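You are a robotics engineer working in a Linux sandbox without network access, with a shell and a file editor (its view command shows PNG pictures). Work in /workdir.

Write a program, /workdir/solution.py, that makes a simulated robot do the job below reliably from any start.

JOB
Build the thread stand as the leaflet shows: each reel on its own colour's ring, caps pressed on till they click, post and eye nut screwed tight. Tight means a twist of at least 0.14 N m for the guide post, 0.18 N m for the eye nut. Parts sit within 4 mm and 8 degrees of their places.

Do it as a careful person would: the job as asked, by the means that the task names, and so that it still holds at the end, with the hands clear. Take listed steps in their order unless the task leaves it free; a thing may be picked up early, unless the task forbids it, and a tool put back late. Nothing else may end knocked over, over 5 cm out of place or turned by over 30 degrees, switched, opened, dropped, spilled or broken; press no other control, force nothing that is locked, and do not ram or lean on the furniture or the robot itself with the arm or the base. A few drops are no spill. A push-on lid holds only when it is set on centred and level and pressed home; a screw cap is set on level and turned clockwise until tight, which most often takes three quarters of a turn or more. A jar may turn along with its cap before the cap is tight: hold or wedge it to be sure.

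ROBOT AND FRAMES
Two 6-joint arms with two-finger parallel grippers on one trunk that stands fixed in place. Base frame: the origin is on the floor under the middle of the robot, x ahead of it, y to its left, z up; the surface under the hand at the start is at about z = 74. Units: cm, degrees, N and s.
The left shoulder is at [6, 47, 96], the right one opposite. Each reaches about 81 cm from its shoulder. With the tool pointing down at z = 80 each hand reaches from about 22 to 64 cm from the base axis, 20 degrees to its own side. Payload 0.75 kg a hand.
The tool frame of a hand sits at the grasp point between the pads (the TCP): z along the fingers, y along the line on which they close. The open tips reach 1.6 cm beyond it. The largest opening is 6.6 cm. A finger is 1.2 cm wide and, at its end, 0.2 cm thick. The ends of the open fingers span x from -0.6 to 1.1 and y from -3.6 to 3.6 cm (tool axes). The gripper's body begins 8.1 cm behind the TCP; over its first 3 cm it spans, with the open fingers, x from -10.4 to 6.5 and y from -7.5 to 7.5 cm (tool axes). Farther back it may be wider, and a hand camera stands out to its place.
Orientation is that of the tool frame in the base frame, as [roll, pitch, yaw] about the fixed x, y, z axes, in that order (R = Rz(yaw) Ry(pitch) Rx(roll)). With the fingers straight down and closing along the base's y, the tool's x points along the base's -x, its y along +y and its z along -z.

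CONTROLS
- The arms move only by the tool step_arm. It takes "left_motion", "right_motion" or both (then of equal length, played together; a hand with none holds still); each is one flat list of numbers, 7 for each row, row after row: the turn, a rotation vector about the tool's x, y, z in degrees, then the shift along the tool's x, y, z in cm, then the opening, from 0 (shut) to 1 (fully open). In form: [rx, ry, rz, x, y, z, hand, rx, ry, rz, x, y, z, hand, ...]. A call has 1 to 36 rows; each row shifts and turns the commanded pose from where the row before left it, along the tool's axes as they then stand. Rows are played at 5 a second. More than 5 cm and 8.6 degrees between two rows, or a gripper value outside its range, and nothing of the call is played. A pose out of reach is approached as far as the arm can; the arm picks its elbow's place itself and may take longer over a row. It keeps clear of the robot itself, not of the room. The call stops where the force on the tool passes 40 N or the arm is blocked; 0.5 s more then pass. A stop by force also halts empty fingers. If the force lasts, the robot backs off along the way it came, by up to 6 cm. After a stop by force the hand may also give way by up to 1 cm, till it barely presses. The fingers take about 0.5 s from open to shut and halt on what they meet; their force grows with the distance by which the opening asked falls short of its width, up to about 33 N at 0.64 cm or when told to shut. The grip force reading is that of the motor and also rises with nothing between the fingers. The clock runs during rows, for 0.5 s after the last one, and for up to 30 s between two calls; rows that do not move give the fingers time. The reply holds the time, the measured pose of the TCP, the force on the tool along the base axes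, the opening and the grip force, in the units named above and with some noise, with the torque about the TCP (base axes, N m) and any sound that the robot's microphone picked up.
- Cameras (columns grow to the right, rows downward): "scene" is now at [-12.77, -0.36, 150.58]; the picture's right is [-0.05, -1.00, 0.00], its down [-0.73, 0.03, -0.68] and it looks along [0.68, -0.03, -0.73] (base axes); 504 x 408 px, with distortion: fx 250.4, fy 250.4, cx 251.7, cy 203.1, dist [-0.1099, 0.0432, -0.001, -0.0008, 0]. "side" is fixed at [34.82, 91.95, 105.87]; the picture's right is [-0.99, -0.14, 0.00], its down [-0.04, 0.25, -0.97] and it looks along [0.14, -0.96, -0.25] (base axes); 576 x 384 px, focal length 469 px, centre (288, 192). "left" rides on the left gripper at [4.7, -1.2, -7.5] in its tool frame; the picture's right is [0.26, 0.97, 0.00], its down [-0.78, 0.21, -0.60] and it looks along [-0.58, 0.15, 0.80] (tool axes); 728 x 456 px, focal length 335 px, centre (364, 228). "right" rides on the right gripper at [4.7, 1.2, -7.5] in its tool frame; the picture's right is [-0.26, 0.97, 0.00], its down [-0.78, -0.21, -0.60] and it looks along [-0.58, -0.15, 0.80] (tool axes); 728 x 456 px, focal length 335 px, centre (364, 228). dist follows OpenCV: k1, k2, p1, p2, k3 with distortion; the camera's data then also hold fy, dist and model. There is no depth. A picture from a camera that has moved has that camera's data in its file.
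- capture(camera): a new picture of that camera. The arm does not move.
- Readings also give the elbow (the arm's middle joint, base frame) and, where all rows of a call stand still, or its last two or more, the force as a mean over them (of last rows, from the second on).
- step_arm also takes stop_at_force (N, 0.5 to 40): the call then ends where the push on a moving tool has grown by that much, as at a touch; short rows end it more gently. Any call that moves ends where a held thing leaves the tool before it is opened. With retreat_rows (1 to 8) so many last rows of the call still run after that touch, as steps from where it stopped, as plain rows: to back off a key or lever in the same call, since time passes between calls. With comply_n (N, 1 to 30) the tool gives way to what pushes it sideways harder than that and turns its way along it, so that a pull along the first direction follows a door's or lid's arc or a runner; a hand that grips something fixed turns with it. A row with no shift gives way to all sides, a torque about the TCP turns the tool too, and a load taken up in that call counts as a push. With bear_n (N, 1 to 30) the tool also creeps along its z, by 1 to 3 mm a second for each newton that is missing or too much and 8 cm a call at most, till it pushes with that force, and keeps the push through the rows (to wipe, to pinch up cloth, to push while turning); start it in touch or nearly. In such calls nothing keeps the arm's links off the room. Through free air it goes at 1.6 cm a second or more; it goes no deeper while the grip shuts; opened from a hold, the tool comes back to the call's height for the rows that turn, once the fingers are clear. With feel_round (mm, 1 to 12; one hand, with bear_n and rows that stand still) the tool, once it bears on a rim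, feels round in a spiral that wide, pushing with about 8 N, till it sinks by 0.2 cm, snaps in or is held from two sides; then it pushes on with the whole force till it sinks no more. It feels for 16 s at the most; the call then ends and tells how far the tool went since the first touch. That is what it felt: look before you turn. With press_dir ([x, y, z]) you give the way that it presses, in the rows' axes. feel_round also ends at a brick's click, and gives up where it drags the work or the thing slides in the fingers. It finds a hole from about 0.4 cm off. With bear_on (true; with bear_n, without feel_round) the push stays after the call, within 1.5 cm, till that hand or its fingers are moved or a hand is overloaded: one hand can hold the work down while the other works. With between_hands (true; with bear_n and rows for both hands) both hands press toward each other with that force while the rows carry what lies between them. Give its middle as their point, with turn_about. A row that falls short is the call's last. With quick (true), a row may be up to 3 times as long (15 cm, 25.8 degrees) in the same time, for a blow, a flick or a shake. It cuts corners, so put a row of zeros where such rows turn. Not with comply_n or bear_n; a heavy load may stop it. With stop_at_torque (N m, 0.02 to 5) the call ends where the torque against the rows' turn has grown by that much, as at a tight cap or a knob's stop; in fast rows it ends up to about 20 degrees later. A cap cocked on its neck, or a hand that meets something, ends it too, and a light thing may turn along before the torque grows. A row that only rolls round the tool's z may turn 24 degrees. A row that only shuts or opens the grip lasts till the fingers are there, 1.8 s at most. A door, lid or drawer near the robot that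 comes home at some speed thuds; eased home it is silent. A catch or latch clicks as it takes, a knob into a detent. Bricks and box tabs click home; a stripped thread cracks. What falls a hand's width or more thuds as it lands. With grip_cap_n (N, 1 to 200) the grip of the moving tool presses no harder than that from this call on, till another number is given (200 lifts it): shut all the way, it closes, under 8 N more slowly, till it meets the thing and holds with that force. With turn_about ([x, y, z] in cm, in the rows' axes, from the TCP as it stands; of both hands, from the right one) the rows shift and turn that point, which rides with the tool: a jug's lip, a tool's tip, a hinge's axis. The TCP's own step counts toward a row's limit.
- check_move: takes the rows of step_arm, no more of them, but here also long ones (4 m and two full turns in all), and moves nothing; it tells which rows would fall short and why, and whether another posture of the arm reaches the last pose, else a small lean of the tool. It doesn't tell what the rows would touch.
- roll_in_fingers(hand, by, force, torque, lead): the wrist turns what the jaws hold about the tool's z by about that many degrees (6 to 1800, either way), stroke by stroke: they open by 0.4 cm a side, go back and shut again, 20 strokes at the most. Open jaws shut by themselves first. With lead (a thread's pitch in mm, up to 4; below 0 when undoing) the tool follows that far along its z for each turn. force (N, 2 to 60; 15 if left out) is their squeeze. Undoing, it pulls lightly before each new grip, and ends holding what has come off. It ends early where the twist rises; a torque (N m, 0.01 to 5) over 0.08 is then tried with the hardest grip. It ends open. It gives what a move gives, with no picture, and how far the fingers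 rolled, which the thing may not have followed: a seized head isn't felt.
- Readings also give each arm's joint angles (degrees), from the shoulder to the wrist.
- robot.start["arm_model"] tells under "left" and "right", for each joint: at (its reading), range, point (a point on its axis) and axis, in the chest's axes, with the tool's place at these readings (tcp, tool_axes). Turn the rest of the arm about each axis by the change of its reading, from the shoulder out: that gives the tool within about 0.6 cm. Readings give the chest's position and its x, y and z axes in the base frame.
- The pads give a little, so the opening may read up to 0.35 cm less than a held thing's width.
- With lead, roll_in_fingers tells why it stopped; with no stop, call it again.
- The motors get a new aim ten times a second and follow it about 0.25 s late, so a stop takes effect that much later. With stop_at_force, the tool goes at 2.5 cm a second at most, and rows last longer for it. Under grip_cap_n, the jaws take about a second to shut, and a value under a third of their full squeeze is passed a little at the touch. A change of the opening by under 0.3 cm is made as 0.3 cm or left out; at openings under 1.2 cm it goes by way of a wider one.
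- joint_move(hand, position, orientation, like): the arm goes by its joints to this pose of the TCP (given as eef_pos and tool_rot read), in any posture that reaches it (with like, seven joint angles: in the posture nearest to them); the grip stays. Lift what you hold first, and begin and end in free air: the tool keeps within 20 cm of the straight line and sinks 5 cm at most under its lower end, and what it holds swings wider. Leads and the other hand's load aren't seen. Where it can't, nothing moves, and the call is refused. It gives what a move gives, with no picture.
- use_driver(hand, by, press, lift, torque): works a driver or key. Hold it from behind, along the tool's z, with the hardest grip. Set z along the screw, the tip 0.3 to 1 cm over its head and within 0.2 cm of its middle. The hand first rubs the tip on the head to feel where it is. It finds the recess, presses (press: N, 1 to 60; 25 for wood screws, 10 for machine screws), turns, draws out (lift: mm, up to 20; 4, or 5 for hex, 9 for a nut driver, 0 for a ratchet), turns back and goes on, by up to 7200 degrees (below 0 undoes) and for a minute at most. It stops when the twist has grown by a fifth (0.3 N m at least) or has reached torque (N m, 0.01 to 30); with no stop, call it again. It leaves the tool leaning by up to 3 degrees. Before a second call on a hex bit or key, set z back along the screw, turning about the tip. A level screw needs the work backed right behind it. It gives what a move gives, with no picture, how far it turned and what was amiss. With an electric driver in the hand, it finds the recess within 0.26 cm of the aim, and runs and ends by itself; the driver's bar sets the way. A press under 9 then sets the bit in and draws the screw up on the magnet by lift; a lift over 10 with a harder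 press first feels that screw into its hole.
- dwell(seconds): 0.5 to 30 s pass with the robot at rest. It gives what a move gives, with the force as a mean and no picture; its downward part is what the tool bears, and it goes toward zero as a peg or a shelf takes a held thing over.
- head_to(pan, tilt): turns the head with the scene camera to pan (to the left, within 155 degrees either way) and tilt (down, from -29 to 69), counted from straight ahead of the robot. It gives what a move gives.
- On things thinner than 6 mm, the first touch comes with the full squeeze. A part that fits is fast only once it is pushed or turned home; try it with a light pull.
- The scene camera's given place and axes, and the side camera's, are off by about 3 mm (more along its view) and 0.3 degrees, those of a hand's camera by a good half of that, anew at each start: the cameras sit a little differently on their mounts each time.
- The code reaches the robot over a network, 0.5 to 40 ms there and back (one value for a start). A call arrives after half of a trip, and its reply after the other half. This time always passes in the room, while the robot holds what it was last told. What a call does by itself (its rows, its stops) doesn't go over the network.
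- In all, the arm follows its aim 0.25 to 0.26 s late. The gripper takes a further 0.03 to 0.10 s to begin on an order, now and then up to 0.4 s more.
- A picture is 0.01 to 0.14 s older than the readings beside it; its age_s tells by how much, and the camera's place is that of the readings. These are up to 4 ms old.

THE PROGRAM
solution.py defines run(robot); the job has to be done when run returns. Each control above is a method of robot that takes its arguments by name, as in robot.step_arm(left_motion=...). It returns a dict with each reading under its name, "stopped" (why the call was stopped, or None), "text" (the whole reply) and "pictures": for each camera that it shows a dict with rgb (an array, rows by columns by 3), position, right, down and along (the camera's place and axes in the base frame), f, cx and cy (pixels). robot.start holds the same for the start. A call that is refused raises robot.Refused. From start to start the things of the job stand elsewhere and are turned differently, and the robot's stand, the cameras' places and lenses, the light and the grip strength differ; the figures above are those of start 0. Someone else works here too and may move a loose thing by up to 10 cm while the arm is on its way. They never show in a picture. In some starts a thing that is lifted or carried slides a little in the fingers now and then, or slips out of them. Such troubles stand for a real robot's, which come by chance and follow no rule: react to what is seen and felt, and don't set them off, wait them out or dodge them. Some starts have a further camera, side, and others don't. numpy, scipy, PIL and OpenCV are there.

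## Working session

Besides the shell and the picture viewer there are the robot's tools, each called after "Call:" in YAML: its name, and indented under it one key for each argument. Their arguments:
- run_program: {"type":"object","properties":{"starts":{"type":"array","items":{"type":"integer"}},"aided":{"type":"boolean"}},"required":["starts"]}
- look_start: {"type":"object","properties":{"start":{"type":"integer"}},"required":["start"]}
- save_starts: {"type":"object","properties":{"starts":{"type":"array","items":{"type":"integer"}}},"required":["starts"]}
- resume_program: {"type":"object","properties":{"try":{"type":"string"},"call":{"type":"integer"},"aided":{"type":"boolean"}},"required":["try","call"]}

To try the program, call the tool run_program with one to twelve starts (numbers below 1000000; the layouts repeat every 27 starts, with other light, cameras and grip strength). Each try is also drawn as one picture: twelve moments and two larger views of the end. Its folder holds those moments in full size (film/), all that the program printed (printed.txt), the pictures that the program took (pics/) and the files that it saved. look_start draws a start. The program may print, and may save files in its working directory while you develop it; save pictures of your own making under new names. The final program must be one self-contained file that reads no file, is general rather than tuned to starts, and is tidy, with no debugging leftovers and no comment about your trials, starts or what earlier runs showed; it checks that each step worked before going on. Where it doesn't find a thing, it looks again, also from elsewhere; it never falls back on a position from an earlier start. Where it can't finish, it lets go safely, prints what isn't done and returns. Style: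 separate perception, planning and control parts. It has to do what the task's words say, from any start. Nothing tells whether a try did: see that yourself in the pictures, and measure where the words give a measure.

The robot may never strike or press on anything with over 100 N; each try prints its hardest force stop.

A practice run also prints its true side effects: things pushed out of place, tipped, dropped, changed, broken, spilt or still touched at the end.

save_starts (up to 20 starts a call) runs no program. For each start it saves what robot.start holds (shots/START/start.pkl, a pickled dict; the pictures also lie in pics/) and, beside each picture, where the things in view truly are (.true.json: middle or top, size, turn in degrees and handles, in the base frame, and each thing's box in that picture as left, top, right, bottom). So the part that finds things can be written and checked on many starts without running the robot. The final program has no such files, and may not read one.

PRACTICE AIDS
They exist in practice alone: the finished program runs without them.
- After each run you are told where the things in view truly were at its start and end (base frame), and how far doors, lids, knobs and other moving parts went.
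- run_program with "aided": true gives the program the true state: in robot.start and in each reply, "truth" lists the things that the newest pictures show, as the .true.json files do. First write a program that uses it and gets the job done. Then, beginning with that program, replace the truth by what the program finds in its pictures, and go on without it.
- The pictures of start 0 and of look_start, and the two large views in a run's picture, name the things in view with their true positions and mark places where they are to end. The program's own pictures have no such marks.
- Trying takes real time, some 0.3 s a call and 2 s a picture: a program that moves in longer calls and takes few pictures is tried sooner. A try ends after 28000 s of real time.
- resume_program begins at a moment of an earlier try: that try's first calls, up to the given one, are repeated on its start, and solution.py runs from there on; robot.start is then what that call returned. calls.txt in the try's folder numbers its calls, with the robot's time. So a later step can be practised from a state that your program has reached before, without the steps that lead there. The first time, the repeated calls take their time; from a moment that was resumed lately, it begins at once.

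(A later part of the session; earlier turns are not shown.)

```bash
cd /workdir; cat src/a_head.py src/b_kin.py src/c_shapes.py
```

```text
"""Builds the thread stand with a two-armed robot.

Units are cm, radians (degrees where named so) and newtons.  The file has five
parts: kinematics, shapes, perception, planning and control; the job is at the end.
"""
import collections
import copy
import functools
import itertools
import math

import cv2
import numpy as np
from numpy.lib.stride_tricks import sliding_window_view
from scipy.optimize import least_squares
from scipy.spatial import ConvexHull
from scipy.spatial.transform import Rotation

UP = np.array([0.0, 0.0, 1.0])
SIDES = ("left", "right")


class Trouble(Exception):
    """A step didn't work."""


# =============================================================================
# Kinematics
# =============================================================================

def unit(v):
    return v / np.linalg.norm(v, axis=-1, keepdims=True)


def exp_rot(w):
    return Rotation.from_rotvec(w).as_matrix()


def log_rot(R):
    return Rotation.from_matrix(R).as_rotvec()


def rot_y(a):
    c, s = np.cos(a), np.sin(a)
    o = np.zeros_like(c)
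    return np.stack([c, o, s, o, o + 1, o, -s, o, c], -1).reshape(*o.shape, 3, 3)


def rot_z(a):
    c, s = np.cos(a), np.sin(a)
    o = np.zeros_like(c)
    return np.stack([c, -s, o, s, c, o, o, o, o + 1], -1).reshape(*o.shape, 3, 3)


def inverse(R):
    return np.swapaxes(R, -1, -2)


def level(heading):
    """The level direction with this heading."""
    return rot_z(heading)[..., 0]


def angle_between(a, b):
    return math.acos(np.clip(unit(a) @ unit(b), -1, 1))


def frame_about(axis):
    """Axes whose z is the given one and whose y lies level."""
    y = unit(np.cross(UP, axis)) if abs(axis[2]) < 0.9999 else unit(np.cross(axis, [1.0, 0, 0]))
    return np.array([np.cross(y, axis), y, axis]).T


def turn_onto(a, b):
    """The least turn that takes direction a to direction b."""
    normal = np.cross(a, b)
    return exp_rot(normal * angle_between(a, b) / max(np.linalg.norm(normal), 1e-9))


def tool_rot(heading, lean):
    """Fingers down, then leaning so that they point toward the heading."""
    return rot_z(heading) @ rot_y(np.pi - lean)


def grid(*ranges):
    """Every combination of the values, as one flat array for each range."""
    return [g.ravel() for g in np.meshgrid(*ranges, indexing="ij")]


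def picture_axes(picture):
    u, _, vt = np.linalg.svd(np.array([picture["right"], picture["down"], picture["along"]]).T)
    return u @ vt


def tool_reading(reply, side):
    R = Rotation.from_euler("xyz", reply[side + "_tool_rot"], degrees=True).as_matrix()
    return np.array(reply[side + "_eef_pos"]), R


class Chain:
    """One arm.  Joint vectors, single or stacked, hold what the motors read; `error`
    holds how the real arm differs: 6 joint zeros, the shoulder's shift (3) and tilt (2),
    and the hand camera's shift (3) and turn (3) on its mount."""

    ELBOW_BEND = math.atan2(6, 30)
    LOW = np.radians([-100, -90, 26, -150, 14, -165])
    HIGH = np.radians([100, 68, 160, 150, 120, 165])

    def __init__(self, start, side):
        model = start["arm_model"][side]
        point = np.array(model["point"])
        self.shoulder = point[1] + start["chest position"]
        self.upper = np.linalg.norm(point[3] - point[1])
        self.fore = np.linalg.norm(point[5] - point[3])
        self.hand = np.linalg.norm(model["tcp"] - point[5])
        self.error = np.zeros(17)
        p, R = tool_reading(start, side)
        eye = start["pictures"][side]
        self.eye_at = R.T @ (eye["position"] - p)
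        self.eye_rot = R.T @ picture_axes(eye)

    def ideal_links(self, q):
        """Elbow, wrist, TCP and tool axes of the ideal arm."""
        A = rot_z(q[..., 0])
        elbow = self.shoulder + self.upper * (A @ rot_y(q[..., 1] + self.ELBOW_BEND))[..., 2]
        A = A @ rot_y(q[..., 1] + q[..., 2])
        wrist = elbow + self.fore * A[..., 2]
        R = A @ rot_z(q[..., 3]) @ rot_y(q[..., 4]) @ rot_z(q[..., 5])
        return elbow, wrist, wrist + self.hand * R[..., 2], R

    def ideal_pose(self, q):
        return self.ideal_links(q)[2:]

    def ideal_joints(self, p, R):
        """Inverse kinematics of the ideal arm; beyond its reach the arm is stretched out."""
        x, y, z = np.moveaxis(p - self.hand * R[..., 2] - self.shoulder, -1, 0)
        cosine = (x * x + y * y + z * z - self.upper ** 2 - self.fore ** 2) / (2 * self.upper * self.fore)
        bend = np.arccos(np.clip(cosine, -1, 1))
        q1 = np.arctan2(y, x)
        q2 = (np.arctan2(np.hypot(x, y), z) - self.ELBOW_BEND
              - np.arctan2(self.fore * np.sin(bend), self.upper + self.fore * np.cos(bend)))
        q3 = bend + self.ELBOW_BEND
        M = inverse(rot_z(q1) @ rot_y(q2 + q3)) @ R
        return np.stack([q1, q2, q3, np.arctan2(M[..., 1, 2], M[..., 0, 2]),
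                         np.arccos(np.clip(M[..., 2, 2], -1, 1)), np.arctan2(M[..., 2, 1], -M[..., 2, 0])], -1)

    def pose(self, q, error=None):
        """Where the tool truly is at these readings."""
        e = self.error if error is None else error
        p, R = self.ideal_pose(q + e[:6])
        tilt = exp_rot([e[9], e[10], 0])
        return self.shoulder + e[6:9] + (p - self.shoulder) @ tilt.T, tilt @ R

    def eye(self, q, error=None):
        """Where the hand camera truly is at these readings."""
        e = self.error if error is None else error
        p, R = self.pose(q, e)
        return p + R @ (self.eye_at + e[11:14]), R @ exp_rot(e[14:17]) @ self.eye_rot

    def solve(self, p, R):
        """The readings that truly put the tool there; see `slack`."""
        e = self.error
        tilt = exp_rot([-e[9], -e[10], 0])
        return self.ideal_joints(self.shoulder + (p - self.shoulder - e[6:9]) @ tilt.T, tilt @ R) - e[:6]

    def slack(self, q):
        """How far the joints are from their limits; below 0 the pose is not to be had."""
        return np.minimum(q - self.LOW, self.HIGH - q).min(-1)

    def stretch(self, q):
        """How far the wrist is from the shoulder."""
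        return (self.upper + self.fore) * np.cos((q[..., 2] + self.error[2] - self.ELBOW_BEND) / 2)

    def jacobian(self, q, point):
        """Shift of a point that rides with the tool, and the tool's turn, per joint."""
        q = q + self.error[:6]
        elbow, wrist, _, R = self.ideal_links(q)
        A = rot_z(q[0])
        B = A @ rot_y(q[1] + q[2]) @ rot_z(q[3])
        axes = np.array([UP, A[:, 1], A[:, 1], B[:, 2], B[:, 1], R[:, 2]])
        pivots = np.array([self.shoulder, self.shoulder, elbow, wrist, wrist, wrist]) + self.error[6:9]
        return np.vstack([np.cross(axes, point - pivots).T, axes.T])


# =============================================================================
# Shapes
# =============================================================================

class Block:
    """A convex solid given by its corners."""

    def __init__(self, corners, planes=None):
        self.corners = np.asarray(corners, float)
        if planes is None:
            planes = np.unique(ConvexHull(self.corners).equations.round(5), axis=0)
        self.planes = planes

    @classmethod
    def box(cls, x, y, z):
        return cls(list(itertools.product(x, y, z)))

    def placed(self, at, rot):
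        normals = self.planes[:, :3] @ rot.T
        return Block(at + self.corners @ rot.T, np.c_[normals, self.planes[:, 3] - normals @ at])

    @functools.lru_cache(64)
    def dots(self, spacing):
        """Its corners, and points about that far apart between them."""
        between = np.vstack([np.linspace(a, b, int(np.linalg.norm(b - a) / spacing) + 2)
                             for a, b in itertools.combinations(self.corners, 2)])
        between = between[self.gap(between) > -0.01]
        first = np.unique(np.floor(between / spacing), axis=0, return_index=True)[1]
        return np.vstack([self.corners, between[first]])

    def gap(self, points):
        return (points @ self.planes[:, :3].T + self.planes[:, 3]).max(-1)

    def hides(self, points, eye):
        """Does it stand between each point and the eye?"""
        near = points @ self.planes[:, :3].T + self.planes[:, 3] - 0.05
        far = self.planes[:, :3] @ eye + self.planes[:, 3] - 0.05
        cross = near / np.where(np.abs(near - far) < 1e-9, 1e-9, near - far)
        enter = np.where((near > 0) & (far <= 0), cross, 0).max(1)
        leave = np.where((near <= 0) & (far > 0), cross, 1).min(1)
        return (enter < leave) & ~((near > 0) & (far > 0)).any(1)


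class Shape:
    """A turned solid.  Its outline (radius, height) runs from the underside round
    the outside to the top; `creases` names the corners that show as lines.  `ring` gives
    the middle's height, the radius and the wire's radius of a ring that stands on its top."""

    CELL = 0.02

    def __init__(self, name, outline, creases, ring=None):
        self.name = name
        outline = np.array(outline, float)
        self.length = sum(ring) if ring else outline[:, 1].max()
        self.ring = ring and (ring[0] - self.length / 2, *ring[1:])
        self.radius = outline[:, 0].max()
        self.outline = outline - [0, self.length / 2]
        self.creases = creases
        step = np.roll(outline, -1, 0) - outline
        self.normals = unit(np.c_[step[:, 1], -step[:, 0]])
        size = np.ceil(np.array([self.radius + 0.5, self.length + 1]) / self.CELL).astype(int)
        solid = np.zeros(size[::-1], np.uint8)
        cv2.fillPoly(solid, [np.round((outline + [0, 0.5]) / self.CELL).astype(np.int32)], 1)
        self.field = self.CELL * (cv2.distanceTransform(1 - solid, cv2.DIST_L2, 5)
                                  - cv2.distanceTransform(solid, cv2.DIST_L2, 5))

    @functools.cache
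    def dots(self, spacing):
        hull = self.outline
        if self.ring:
            arc = np.linspace(0.5, np.pi, 6)
            hull = np.vstack([hull[:-1], [0, self.ring[0]] + sum(self.ring[1:]) * np.c_[np.sin(arc), -np.cos(arc)]])
        rims = np.vstack([np.linspace(a, b, int(np.linalg.norm(b - a) / spacing) + 2)[1:]
                          for a, b in zip(hull, hull[1:])])
        return np.vstack([circle(r, z, int(2 * np.pi * r / spacing) + 1)[0] for r, z in rims])

    def gap(self, r, z):
        z = z + self.length / 2 + 0.5
        rows, columns = self.field.shape
        i = np.clip(z / self.CELL + 0.5, 0, rows - 1).astype(int)
        j = np.minimum(r / self.CELL + 0.5, columns - 1).astype(int)
        return self.field[i, j] + np.hypot(z - i * self.CELL, r - j * self.CELL)


SPINDLE = Shape("spindle", [(0, 0), (0.4, 0), (0.49, 0.12), (0.49, 1.45), (0.71, 1.45), (0.71, 6.66), (0.43, 7.45),
                            (0.285, 7.45), (0.285, 8.14), (0.16, 8.3), (0, 8.3)], (4, 6, 7))
REEL = Shape("reel", [(0.845, 0), (0.99, 0), (0.99, 0.43), (1.12, 0.43), (1.37, 0.66), (1.37, 5.14), (1.12, 5.37),
                      (0.99, 5.37), (0.99, 5.8), (0.845, 5.8)], (0, 1, 2, 7, 8, 9))
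CAP = Shape("cap", [(0, 0), (1.2, 0), (1.245, 0.06), (1.245, 1.0), (1.215, 1.1), (0, 1.1)], (1, 4))
DISC = Shape("disc", [(0.34, 0), (1.7, 0), (1.82, 0.14), (1.82, 0.66), (1.63, 0.89), (0.48, 0.9), (0.34, 0.73)],
             (1, 3, 4, 5, 6))
NUT = Shape("nut", [(0, 0), (1.17, 0), (1.24, 0.11), (1.24, 1.13), (1.16, 1.25), (1.0, 1.25), (0.52, 1.5), (0, 1.56)],
            (1, 3, 4, 5), ring=(2.27, 0.69, 0.14))
POST = Shape("post", [(0, 0), (0.895, 0), (0.895, 1.4), (0.49, 1.85), (0.49, 10.7), (1.26, 10.7), (1.26, 13.42),
                      (1.1, 13.53), (0.275, 13.53), (0.275, 15.1), (0.19, 15.2), (0, 15.2)], (1, 2, 5, 6, 8))
STUD = Shape("stud", [(0, 0), (0.39, 0), (0.39, 0.9), (0.28, 1.1), (0, 1.1)], (1, 3))


def circle(radius, height, count):
    """Points of a circle round the z axis and its tangents there."""
    a = (np.arange(count) + 0.5) * 2 * np.pi / count
    c, s = np.cos(a), np.sin(a)
    return np.c_[radius * c, radius * s, np.full(count, height)], np.c_[-s, c, 0 * a]


def border(corners):
    """Points of the sides of a polygon, and the sides' directions there."""
    sides = np.roll(corners, -1, 0) - corners
    points = corners[:, None] + np.linspace(0.03, 0.97, 50)[:, None] * sides[:, None]
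    return points.reshape(-1, 3), np.repeat(unit(sides), 50, 0)


class Part:
    """A shape at a place; `at` is its middle and the z of `rot` its axis."""

    def __init__(self, shape, at, axis=UP, kind=None):
        self.shape, self.kind = shape, kind
        self.at = np.array(at, float)
        self.rot = frame_about(unit(np.array(axis, float)))

    @property
    def axis(self):
        return self.rot[:, 2]

    def along(self, height):
        """The point of its axis that far from its lower end."""
        return self.at + (height - self.shape.length / 2) * self.axis

    def resting(self, floor):
        """The height of its middle when it rests on a floor."""
        return floor + (self.shape.outline @ [math.hypot(*self.axis[:2]), -self.axis[2]]).max()

    def placed(self, at, rot):
        return Part(self.shape, at + rot @ self.at, rot @ self.axis, self.kind)

    def overlaps(self, other):
        core = min(self.shape.radius, self.shape.length / 2, other.shape.radius)
        return np.linalg.norm(self.at - other.at) < 1.5 * core or other.gap(self.dots(1.0)).min() < -0.4

    def dots(self, spacing):
        """Points about that far apart all over it."""
        return self.at + self.shape.dots(spacing) @ self.rot.T

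    def gap(self, points):
        x, y, z = np.moveaxis((points - self.at) @ self.rot, -1, 0)
        gap = self.shape.gap(np.hypot(x, y), z)
        if self.shape.ring:
            height, radius, wire = self.shape.ring
            gap = np.minimum(gap, np.hypot(np.hypot(x, z - height) - radius, y) - wire)
        return gap

    def hides(self, points, eye):
        rays = unit(eye - points)
        reach = math.hypot(self.shape.radius, self.shape.length / 2)
        nearest = np.einsum("ij,ij->i", self.at - points, rays)
        travel = np.maximum(nearest - reach, 0.1)
        hidden = np.zeros(len(points), bool)
        for least in np.geomspace(0.1, reach / 4, 16):
            gap = self.gap(points + travel[:, None] * rays)
            hidden |= gap < -0.015
            travel += np.maximum(gap, least)
        return hidden

    def lines(self, eye, spacing):
        """Points of the lines that it shows to an eye, and the lines' directions."""
        shape = self.shape
        e = self.rot.T @ (eye - self.at)
        off, toward = max(math.hypot(e[0], e[1]), 1e-6), math.atan2(e[1], e[0])
        points, tangents = [], []
        for i, (r, z) in enumerate(shape.outline):
            if r == 0:
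                continue
            p, t = circle(r, z, int(np.clip(2 * np.pi * r / spacing, 10, 56)))
            outward = p[:, :2] @ e[:2] / r - r
            (ar, az), (br, bz) = shape.normals[i - 1], shape.normals[i]
            before, after = ar * outward + az * (e[2] - z) > 0, br * outward + bz * (e[2] - z) > 0
            shown = (before & after) if i in shape.creases else np.zeros(len(p), bool)
            if ar * bz - az * br > 0:
                shown |= before != after
            points.append(p[shown])
            tangents.append(t[shown])
            r2, z2 = shape.outline[(i + 1) % len(shape.outline)]
            cosine = (r - bz * (e[2] - z) / br) / off if br > 0.3 else 2
            count = int(math.hypot(r2 - r, z2 - z) / spacing + 0.5)
            if abs(cosine) < 1 and count:
                share = (np.arange(count)[:, None] + 0.5) / count
                for a in (toward - math.acos(cosine), toward + math.acos(cosine)):
                    c, s = math.cos(a), math.sin(a)
                    step = np.array([(r2 - r) * c, (r2 - r) * s, z2 - z])
                    points.append([r * c, r * s, z] + share * step)
                    tangents.append(np.tile(unit(step), (count, 1)))
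        if shape.ring:
            height, radius, wire = shape.ring
            p, t = (v[:, [0, 2, 1]] for v in circle(radius, 0, int(np.clip(2 * np.pi * radius / spacing, 8, 24))))
            p[:, 2] += height
            points += [p + sign * wire * unit(np.cross(t, e - p)) for sign in (1, -1)]
            tangents += [t, t]
        points, tangents = self.at + np.vstack(points) @ self.rot.T, np.vstack(tangents) @ self.rot.T
        shown = ~self.hides(points, eye)
        return points[shown], tangents[shown]


class Base:
    """The stand's base; `at` is the middle of its top."""

    COLOURS = ("green", "blue", "silver", "teal")
    HOLES = 4.21 * np.array([[1, 1, 0], [1, -1, 0], [-1, -1, 0], [-1, 1, 0]])
    RING = (1.565, 2.32)
    HEIGHT = 3.2
    BODY = Block.box((-7.5, 7.5), (-7.5, 7.5), (-HEIGHT, 0))

    def __init__(self, at, rot):
        self.at, self.rot = np.array(at, float), rot

    @property
    def yaw(self):
        return math.atan2(self.rot[1, 0], self.rot[0, 0])

    def hole(self, colour):
        return self.at + self.rot @ self.HOLES[self.COLOURS.index(colour)]

    def inside(self, points):
        """How far inside its border the points lie, seen from above."""
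        return (7.5 - np.abs((points - self.at) @ self.rot)[..., :2]).min(-1)

    def solids(self):
        return [self.BODY.placed(self.at, self.rot), Part(STUD, self.at + STUD.length / 2 * UP)]

    def lines(self, eye, spacing):
        rings = [circle(r, 0, 36) for r in self.RING]
        points = np.vstack([hole + p for hole in self.HOLES for p, _ in rings])
        tangents = np.vstack([t for _ in self.HOLES for _, t in rings])
        return self.at + points @ self.rot.T, tangents @ self.rot.T


class Mat:
    """The felted board that the kit comes on, with the spindles' rack and the post's
    peg; `at` is the middle of its top."""

    HALF = np.array([15.0, 35.0])
    THICK = 1.1
    BODY = Block.box((-HALF[0], HALF[0]), (-HALF[1], HALF[1]), (-THICK, 0))
    RACK = Block.box((5.5, 8.5), (11.5, 31.5), (0, 1.55))
    SPINDLES = np.array([[7, y, 0.1] for y in (14, 19, 24, 29)])
    PEG = np.array([7, -14, 0])

    def __init__(self, at, rot):
        self.at, self.rot = np.array(at, float), rot

    def solids(self):
        peg = Part(STUD, self.at + self.rot @ self.PEG + STUD.length / 2 * UP)
        return [self.BODY.placed(self.at, self.rot), self.RACK.placed(self.at, self.rot), peg]

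    def inside(self, points):
        """How far inside its border the points lie, seen from above."""
        return (self.HALF - np.abs((points - self.at) @ self.rot)[..., :2]).min(-1)

    def lines(self, eye, spacing):
        points, tangents = border(np.array([[1, 1, 0], [1, -1, 0], [-1, -1, 0], [-1, 1, 0]]) * np.r_[self.HALF - 0.25, 0])
        return self.at + points @ self.rot.T, tangents @ self.rot.T


class Leaflet:
    """The sheet that leans back on its easel; `at` is the middle of its lower edge."""

    SHEET = np.array([[0, 21.1, 0], [0, -21.1, 0], [15, -21.1, 26], [15, 21.1, 26]])
    BODY = Block([(x, y, z) for x, z in ((-0.6, 0), (14, 27), (22, 27), (22, 0)) for y in (-21.6, 21.6)])

    def __init__(self, at, rot):
        self.at, self.rot = np.array(at, float), rot

    def solids(self):
        return [self.BODY.placed(self.at, self.rot)]

    def lines(self, eye, spacing):
        points, tangents = border(self.SHEET)
        return self.at + points @ self.rot.T, tangents @ self.rot.T


class Gripper:
    """The hand's solids in its tool frame."""

    WIDEST = 6.6
    PAD = np.array([0.35, 0.0, 1.5])       # where parts are taken, midway between the fingers' end edges
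    BLADE = Block([(x, y, 1.5) for x in (-0.03, 0.97) for y in (0, 0.25)]
                  + [(x, y, -4.3) for x in (-1.0, 2.35) for y in (0.45, 2.5)])
    ROOT = Block([(x, y, -4.3) for x in (-1.0, 2.35) for y in (0.45, 2.5)] + [(3.25, y, -5.5) for y in (0.7, 3.5)]
                 + [(x, y, -8.1) for x in (-1.7, 3.25) for y in (0.7, 4.2)])
    BODY = [Block.box((-3, 2.5), (-7.5, 7.5), (-12, -8.1)), Block.box((-10.4, -2), (-4, 4), (-14, -8.1)),
            Block.box((2.5, 6.5), (-3, 3), (-11, -7.2)), Block.box((-3.5, 3.5), (-3.5, 3.5), (-24, -11))]

    @staticmethod
    def on_pad(points):
        """How far inside the pads' outline the points lie."""
        x, back = points[..., 0], 1.5 - points[..., 2]
        return np.min([back, x + 0.15 + 0.17 * back, 0.97 + 0.24 * back - x, 2 - back], 0)

    @classmethod
    def fingers(cls, opening, blocks=(BLADE, ROOT)):
        return [block.placed(np.array([0, sign * opening / 2, 0]), np.diag([1.0, sign, 1]))
                for block in blocks for sign in (1, -1)]

    @classmethod
    @functools.cache
    def dots(cls, opening):
        """Points that stand for the blades, and sparser ones for the rest."""
        return (np.vstack([b.dots(0.7) for b in cls.fingers(opening, [cls.BLADE])]),
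                np.vstack([b.dots(2.0) for b in cls.fingers(opening, [cls.ROOT]) + cls.BODY]))


def link(a, b, half):
    """A square bar from a to b."""
    return Block.box((-half, half), (-half, half), (-half, np.linalg.norm(b - a) + half)).placed(a, frame_about(unit(b - a)))


class Seat:
    """Where a part belongs: on the base, or on top of the part in the seat `host`."""

    DEPTH = {SPINDLE: 1.45, REEL: 6.85, CAP: 0.8, POST: 1.1, DISC: 1.67, NUT: 0.77}     # how far each goes in or on
    PUSH = {SPINDLE: 14, REEL: 6, CAP: 28, POST: 4, DISC: 4, NUT: 4}                    # and under how many newtons

    def __init__(self, bench, kind, shape, colour=None, host=None):
        self.bench, self.kind, self.shape, self.colour, self.host = bench, kind, shape, colour, host
        self.depth, self.push = self.DEPTH[shape], self.PUSH[shape]
        self.part = None        # the part, once it is in or on
        self.done = False       # whether that is home and fast
        self.unsure = False     # whether a part has been at it since it was last inspected
        self.pressed = False    # whether that part was felt or heard to go in
        self.twists = []        # the highest twist of each go at tightening it
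        self.holds = []         # the arms and the axes in their fingers that have been tried for it

    def __str__(self):
        return {SPINDLE: f"spindle in the {self.colour} ring", REEL: f"{self.colour} reel",
                CAP: f"cap on the {self.colour} reel", POST: "guide post", DISC: "tension disc", NUT: "eye nut"}[self.shape]

    def mouth(self):
        """Where the part's lower end first meets what takes it."""
        if self.host:
            return self.host.part.along(self.host.shape.length)
        return self.bench.base.hole(self.colour) if self.colour else self.bench.base.at + STUD.length * UP

    def filled(self, lift=0.0):
        return Part(self.shape, self.mouth() + (self.shape.length / 2 - self.depth + lift) * UP, UP, self.kind)


class Bench:
    """What is known of the table top."""

    TABLE = 74.0
    FELT = TABLE + Mat.THICK
    BASE_TOP = FELT + Base.HEIGHT
    TRUNK = Block.box((-30, 18.5), (-80, 80), (60, 83.5))
    CLUTTER = Block.box((20, 75), (-60, 60), (TABLE, FELT + 2))

    def __init__(self, mat, base, leaflet):
        self.mat, self.base, self.leaflet = mat, base, leaflet
        self.loose = []
        self.lost = []          # parts as they last were before they went missing
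        far_first = sorted(Base.COLOURS, key=lambda colour: -base.hole(colour)[0])
        spindles = [Seat(self, "spindle", SPINDLE, colour) for colour in far_first]
        post = Seat(self, "post", POST)
        self.steps = [spindles, [Seat(self, s.colour, REEL, s.colour, s) for s in spindles],
                      [Seat(self, "cap", CAP, s.colour, s) for s in spindles],
                      [post], [Seat(self, "disc", DISC, host=post)], [Seat(self, "nut", NUT, host=post)]]
        self.seats = sum(self.steps, [])

    def stocked(self):
        """The spindles in their rack and the post on its peg, as the kit comes."""
        feet = [(SPINDLE, foot) for foot in Mat.SPINDLES] + [(POST, Mat.PEG)]
        return [Part(shape, self.mat.at + self.mat.rot @ foot + shape.length / 2 * UP, UP, shape.name) for shape, foot in feet]

    def missing(self):
        """The kinds of which more are needed than are known to lie about."""
        needed = collections.Counter(seat.kind for seat in self.seats if not seat.part)
        return list(needed - collections.Counter(part.kind for part in self.loose))

    def move_base(self, base):
        turn = base.rot @ self.base.rot.T
        for seat in self.seats:
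            if seat.part:
                seat.part = seat.part.placed(base.at - turn @ self.base.at, turn)
        self.base = base

    def mounted(self):
        return [seat.part for seat in self.seats if seat.part]

    def parts(self):
        return self.loose + self.mounted()

    def add(self, part):
        """Note a loose part that has been found."""
        self.loose.append(part)
        self.settle()

    def settle(self):
        """Forget the losses that have been made good."""
        self.lost = [part for part in self.lost if part.kind in self.missing()]

    def solids(self, *without):
        fixed = [self.TRUNK, *self.leaflet, *self.mat.solids(), *([] if self.base in without else self.base.solids())]
        return fixed + [part for part in self.parts() if part not in without]

    def doubtful(self):
        """Solids that fill the space where parts may lie or stand unnoticed."""
        ghosts = [Block.box(*(part.at[:2, None] + [-11, 11]), (self.TABLE, self.FELT + part.shape.length)) for part in self.lost]
        return [self.CLUTTER, *ghosts]

    def screens(self, *without):
        """What may hide a part.  The mat is left out, as parts may seem to lie a little in it."""
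        return [s for s in self.solids(*without) if isinstance(s, Part) or s.corners[:, 2].max() > self.FELT + 1]

    def floor(self, points):
        return np.select([self.base.inside(points) > 0, self.mat.inside(points) > 0], [self.BASE_TOP, self.FELT], self.TABLE)
```

```bash
cd /workdir; cat src/e_view.py src/f_find.py
```

```text
# =============================================================================
# Perception
# =============================================================================

class View:
    """A picture without distortion, the place of its camera, and the robot's own
    solids that stand in it."""

    def __init__(self, picture, at, rot, own=()):
        self.rgb, self.at, self.rot, self.own = picture["rgb"], at, rot, list(own)
        self.focal = picture["f"]
        self.centre = np.array([picture["cx"], picture["cy"]]) - 0.5
        if np.any(picture.get("dist", 0)):
            lens = np.array([[self.focal, 0, self.centre[0]], [0, picture["fy"], self.centre[1]], [0, 0, 1]])
            self.focal, self.centre = 2 * self.focal, 2 * self.centre
            ideal = np.array([[self.focal, 0, self.centre[0]], [0, self.focal, self.centre[1]], [0, 0, 1]])
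            size = (2 * self.rgb.shape[1], 2 * self.rgb.shape[0])
            maps = cv2.initUndistortRectifyMap(lens, np.array(picture["dist"], float), None, ideal, size, cv2.CV_32FC1)
            self.rgb = cv2.remap(self.rgb, *maps, cv2.INTER_CUBIC)

    def project(self, points):
        c = (points - self.at) @ self.rot
        return self.centre + self.focal * c[..., :2] / np.maximum(c[..., 2:], 0.1)

    def ray(self, pixel):
        d = (np.asarray(pixel, float) - self.centre) / self.focal
        return unit(np.concatenate([d, np.ones_like(d[..., :1])], -1)) @ self.rot.T

    def on_level(self, pixel, z):
        ray = self.ray(pixel)
        return self.at + ray * (z - self.at[2]) / ray[..., 2:]

    def sample(self, pixels):
        flat = pixels.reshape(len(pixels), -1, 2).astype(np.float32)
        colours = cv2.remap(self.rgb, flat, None, cv2.INTER_LINEAR, borderMode=cv2.BORDER_REPLICATE)
        return colours.reshape(*pixels.shape[:-1], 3).astype(np.float32)

    def shows(self, points, solids=(), border=3):
        """Which points lie in the picture with nothing in front of them."""
        pixels = self.project(points)
        shown = np.all((pixels > border) & (pixels < np.array(self.rgb.shape[1::-1]) - 1 - border), 1)
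        for solid in [*self.own, *solids]:
            if shown.any():
                shown[shown] = ~solid.hides(points[shown], self.at)
        return shown

    def edges(self, thing, solids, reach):
        """Look across each line of the thing for edges, `reach` pixels to either side.
        Gives how each line moves with the thing, and the edges' offsets and strengths."""
        points, tangents = thing.lines(self.at, 4 * np.linalg.norm(thing.at - self.at) / self.focal)
        shown = self.shows(points, solids)
        points, tangents = points[shown], tangents[shown]
        steps = np.arange(-reach - 1.5, reach + 1.6, 0.5)
        if not len(points):
            return np.zeros((0, 6)), np.zeros((0, len(steps) - 6)), np.zeros((0, len(steps) - 6))
        pixels = self.project(points)
        along = unit(self.project(points + 0.01 * tangents) - pixels + 1e-9)
        normal = along[:, ::-1] * [1, -1]
        grid = (pixels[:, None, None] + steps[:, None, None] * normal[:, None, None]
                + np.arange(-1.5, 1.6)[:, None] * along[:, None, None])
        profile = self.sample(grid).mean(2)
        change = (profile[:, 4:] + profile[:, 3:-1] - profile[:, 1:-3] - profile[:, :-4]) / 3
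        slope = np.linalg.norm(change, axis=2) / (6 + 0.03 * profile[:, 2:-2].mean(2))
        left, middle, right = slope[:, :-2], slope[:, 1:-1], slope[:, 2:]
        peak = (middle > left) & (middle >= right)
        offsets = steps[3:-3] + 0.25 * peak * (left - right) / np.minimum(left - 2 * middle + right, -1e-6)
        strengths = peak * middle ** 3 / (middle ** 3 + 1)
        c = (points - self.at) @ self.rot
        push = np.c_[normal, -np.einsum("ij,ij->i", normal, c[:, :2]) / c[:, 2]] * self.focal / c[:, 2:] @ self.rot.T
        return np.c_[push, np.cross(points - thing.at, push)], offsets, strengths


class HandView(View):
    """A hand camera's picture, with the joint readings that it was taken at."""

    def __init__(self, picture, chain, q, width):
        super().__init__(picture, *chain.eye(q))
        self.chain, self.q, self.width = chain, q, width
        self.update()

    def update(self):
        """Place the camera by what is now known of the arm."""
        self.at, self.rot = self.chain.eye(self.q)
        self.own = [finger.placed(*self.chain.pose(self.q)) for finger in Gripper.fingers(self.width)]
        return self


class Fit:
    """Moves a thing till its lines lie on the pictures' edges.  `spread` says how far
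    it may shift and turn from where it was, along the axes `frame`."""

    NOISE = 1.0     # pixels; neighbouring points of a line err together

    def __init__(self, thing, views, solids, spread, reaches=(6, 3, 2), frame=np.eye(3)):
        axes = np.kron(np.eye(2), frame)
        prior = axes @ np.diag(1 / np.square(spread)) @ axes.T
        at, rot = thing.at.copy(), thing.rot.copy()
        for reach in reaches:
            if isinstance(thing, Part) and thing.shape.ring:
                spin = self.best_spin(thing, views, solids, reach)
                thing.rot, rot = thing.rot @ spin, rot @ spin
            moves, offsets, strengths = map(np.vstack, zip(*[v.edges(thing, solids, reach) for v in views]))
            gone = np.r_[thing.at - at, log_rot(thing.rot @ rot.T)]
            step = np.zeros(6)
            for width in np.geomspace(reach / 2, max(0.6, reach / 5), 6):
                weights = strengths * np.exp(-0.5 * np.square((offsets - (moves @ step)[:, None]) / width))
                total = weights.sum(1) + 1e-9
                trust = total / (total + 0.25) / max(self.NOISE, width) ** 2
                self.information = moves.T @ (moves * trust[:, None])
                pull = moves.T @ (trust * (weights * offsets).sum(1) / total)
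                step = np.linalg.solve(self.information + prior, pull - prior @ gone)
            thing.at, thing.rot = thing.at + step[:3], exp_rot(step[3:]) @ thing.rot
        near = strengths * np.exp(-0.5 * np.square((offsets - (moves @ step)[:, None]) / 0.8))
        self.thing, self.count = thing, len(moves)
        self.support = near.max(1).sum() / (self.count + 5)
        self.clear = self.support > 0.42 and self.count > 25     # whether the pictures show it there

    @staticmethod
    def best_spin(part, views, solids, reach):
        """The turn about its axis that lays a part's ring best on the edges."""
        def support(spin):
            turned = copy.copy(part)
            turned.rot = part.rot @ spin
            _, offsets, strengths = map(np.vstack, zip(*[view.edges(turned, solids, reach) for view in views]))
            return (strengths * np.exp(-0.5 * np.square(offsets / (0.5 + reach / 4)))).max(1).sum() / (len(offsets) + 5)

        return max(rot_z(np.radians(np.arange(-90, 90, 15) if reach > 3 else [-6, 0, 6])), key=support)


class Plan:
    """A picture laid out flat on a level, as seen from above; rows run along x."""

    def __init__(self, view, centre, half, z, cell):
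        self.view, self.cell = view, cell
        x, y = (c + np.arange(-int(h / cell), int(h / cell) + 1) * cell for c, h in zip(centre, half))
        self.points = np.stack(np.broadcast_arrays(x[:, None], y, z), -1)
        self.tone = np.log(view.sample(view.project(self.points)) + 8)

    def kernel(self, half):
        """Offsets (x, y) of the cells of a filter that reaches that far."""
        steps = np.arange(-int(half / self.cell), int(half / self.cell) + 1) * self.cell
        return np.stack(np.meshgrid(steps, steps, indexing="ij"), -1)

    @staticmethod
    def contrast(image, inner, outer):
        kernel = (inner / inner.sum() - outer / outer.sum()).astype(np.float32)
        return cv2.filter2D(image, -1, kernel, borderType=cv2.BORDER_REPLICATE)

    def shifted(self, image, offset):
        move = np.array([[1, 0, -offset[1] / self.cell], [0, 1, -offset[0] / self.cell]])
        return cv2.warpAffine(image, move, image.shape[1::-1])

    def cells(self, points):
        """Row and column, not rounded, in which the picture shows each point."""
        eye, corner = self.view.at, self.points[0, 0]
        return (eye + (points - eye) * (eye[2] - corner[2]) / (eye[2] - points[:, 2:]) - corner)[:, :2] / self.cell

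    def cover(self, dots):
        """The cells that a solid with these points covers."""
        dots = dots[dots[:, 2] < self.view.at[2] - 0.5]
        mask = np.zeros(self.points.shape[:2], np.uint8)
        if len(dots):
            cv2.fillConvexPoly(mask, cv2.convexHull(np.round(4 * self.cells(dots)[:, ::-1]).astype(np.int32)), 1, shift=2)
        return mask > 0

    def peak(self, image):
        cell = np.unravel_index(image.argmax(), image.shape)
        return image[cell], self.points[cell]


WORK_MIDDLE, WORK_HALF = (53, 0), (33, 62)
RING_TONES = np.array([[-0.22, 0.72, 0.03], [-0.45, 0.11, 1.15], [0.46, 0.75, 1.01], [-0.3, 0.6, 0.85]])


def find_base(view, centre, half, rises=(0,), yaws=np.radians(np.arange(0, 360, 4)), bench=None):
    """The base by its four rings, whose colours stand out from the wood round them.  What the
    bench has mounted on it is taken to hide as much of them as at its known place."""
    best = (0, None)
    for rise in rises:
        plan = Plan(view, centre, half, Bench.BASE_TOP + rise, 0.3)
        offsets = plan.kernel(3)
        r = np.linalg.norm(offsets, axis=-1)
        rings = []
        for colour, tone in zip(Base.COLOURS, RING_TONES):
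            shown = np.ones(r.shape)
            for part in bench.mounted() if bench else ():
                points = bench.base.hole(colour) + np.c_[offsets.reshape(-1, 2), np.zeros(r.size)]
                shown[part.hides(points, view.at).reshape(r.shape)] = 0.01
            step = plan.contrast(plan.tone, shown * (r > 1.65) * (r < 2.25), shown * (r > 2.5) * (r < 3))
            share = step @ tone / (tone @ tone)
            stray = np.linalg.norm(step - share[..., None] * tone, axis=-1) / np.linalg.norm(tone)
            rings.append(np.clip(share - stray, 0, 1).astype(np.float32))
        for yaw in yaws:
            found = [plan.shifted(ring, rot_z(yaw) @ hole) for ring, hole in zip(rings, Base.HOLES)]
            score, at = plan.peak(sum(np.sqrt(f) for f in found))
            if score > best[0]:
                best = (score, Base(at, rot_z(yaw)))
    return best[1] if best[0] > 1.7 else None


def find_mat(view):
    """The mat by its border, where grey felt meets the table's wood."""
    plan = Plan(view, WORK_MIDDLE, WORK_HALF, Bench.FELT, 0.5)
    grey = plan.tone[..., 2] - plan.tone[..., 0]
    grey = np.clip((grey - np.percentile(grey, 25)) / 0.3, 0, 1)
    offsets = plan.kernel(42)
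    best = (0, None)
    for yaw in np.radians(np.arange(-30, 31, 1.5)):
        inside = (Mat.HALF - np.abs(offsets @ rot_z(yaw)[:2, :2])).min(-1)
        score, at = plan.peak(plan.contrast(grey, (inside > 0) & (inside < 2), (inside < 0) & (inside > -2)))
        if score > best[0]:
            best = (score, Mat(at, rot_z(yaw)))
    return best[1] if best[0] > 0.25 else None


def find_leaflet(view, mat):
    """The leaflet's solids, by the big white patch that begins at its lower edge."""
    plan = Plan(view, WORK_MIDDLE, WORK_HALF, Bench.TABLE, 0.5)
    felt = np.median(plan.tone[mat.inside(plan.points) > 2], 0)
    tone = plan.tone - felt
    white = (tone[..., 0] - tone[..., 2] < 0.2) & (tone[..., 2] > 0.1) & (mat.inside(plan.points) < -1.5)
    white = cv2.morphologyEx((white & (plan.points[..., 0] > mat.at[0])).astype(np.uint8), cv2.MORPH_CLOSE, np.ones((3, 3)))
    white = cv2.morphologyEx(white, cv2.MORPH_OPEN, np.ones((3, 3)))
    _, labels, stats, _ = cv2.connectedComponentsWithStats(white)
    sheet = (white > 0) & (stats[labels, cv2.CC_STAT_AREA] * plan.cell ** 2 > 40)
    if sheet.sum() * plan.cell ** 2 < 200:
        return []
    columns = np.flatnonzero(sheet.any(0))
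    edge = plan.points[sheet.argmax(0)[columns], columns]
    turns = rot_z(np.radians(np.arange(-40, 41)))
    depths = edge @ turns[..., 0].T
    turn = turns[(np.abs(depths - np.percentile(depths, 30, 0)) < 0.6).sum(0).argmax()]
    edge = edge @ turn
    front = np.percentile(edge[:, 0], 30)
    ends = edge[edge[:, 0] < front + 8, 1]
    leaflet = Leaflet(turn @ [front, (ends.min() + ends.max()) / 2, Bench.TABLE], turn)
    Fit(leaflet, [view], [], [1, 2, 0.01, 0.001, 0.03, 0.04], (14, 9, 5, 3))
    return leaflet.solids()


class Calibration:
    """Learns how both arms differ from their readings, from what their cameras see of
    the base.  The base may have stood in several places."""

    ARM_SPREAD = np.r_[np.radians([2.5] * 6), [0.5] * 3, np.radians([0.25] * 2), [0.12] * 3, np.radians([0.2] * 3)]
    ARM_NOISE = np.diag(np.square([0.035] * 3 + [0.001] * 3))

    def __init__(self, chains):
        self.chains = chains
        self.sightings = {side: [] for side in chains}
        self.guess = np.zeros(34)
        self.spread = np.tile(self.ARM_SPREAD, 2)
        self.values = self.guess.copy()

    def add_place(self, base, spread):
        place = [*base.at[:2], base.yaw]
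        self.guess, self.values = np.r_[self.guess, place], np.r_[self.values, place]
        self.spread = np.r_[self.spread, spread, spread, 0.03 * spread]

    def add(self, side, view, fit):
        axes = np.kron(np.eye(2), view.rot)
        doubt = np.linalg.inv(axes.T @ fit.information @ axes) + self.ARM_NOISE
        self.sightings[side].append((view.q, len(self.values) - 3, (fit.thing.at - view.at) @ view.rot,
                                     view.rot.T @ fit.thing.rot, np.linalg.cholesky(np.linalg.inv(doubt)).T))
        self.values = least_squares(self.misses, self.values, x_scale=self.spread, loss="soft_l1", f_scale=3,
                                    max_nfev=12).x
        for chain, error in zip(self.chains.values(), self.values[:34].reshape(2, 17)):
            chain.error = error

    def misses(self, values):
        misses = [(values - self.guess) / self.spread]
        for (side, chain), error in zip(self.chains.items(), values[:34].reshape(2, 17)):
            if self.sightings[side]:
                q, place, at, rot, weight = map(np.array, zip(*self.sightings[side]))
                eye_at, eye_rot = chain.eye(q, error)
                base_at = np.c_[values[place], values[place + 1], np.full(len(q), Bench.BASE_TOP)]
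                miss = np.c_[np.einsum("ni,nij->nj", base_at - eye_at, eye_rot) - at,
                             log_rot(inverse(eye_rot) @ rot_z(values[place + 2]) @ inverse(rot))]
                misses.append(np.einsum("nij,nj->ni", weight, miss).ravel())
        return np.concatenate(misses)

    @property
    def base(self):
        x, y, yaw = self.values[-3:]
        return Base([x, y, Bench.BASE_TOP], rot_z(yaw))
```

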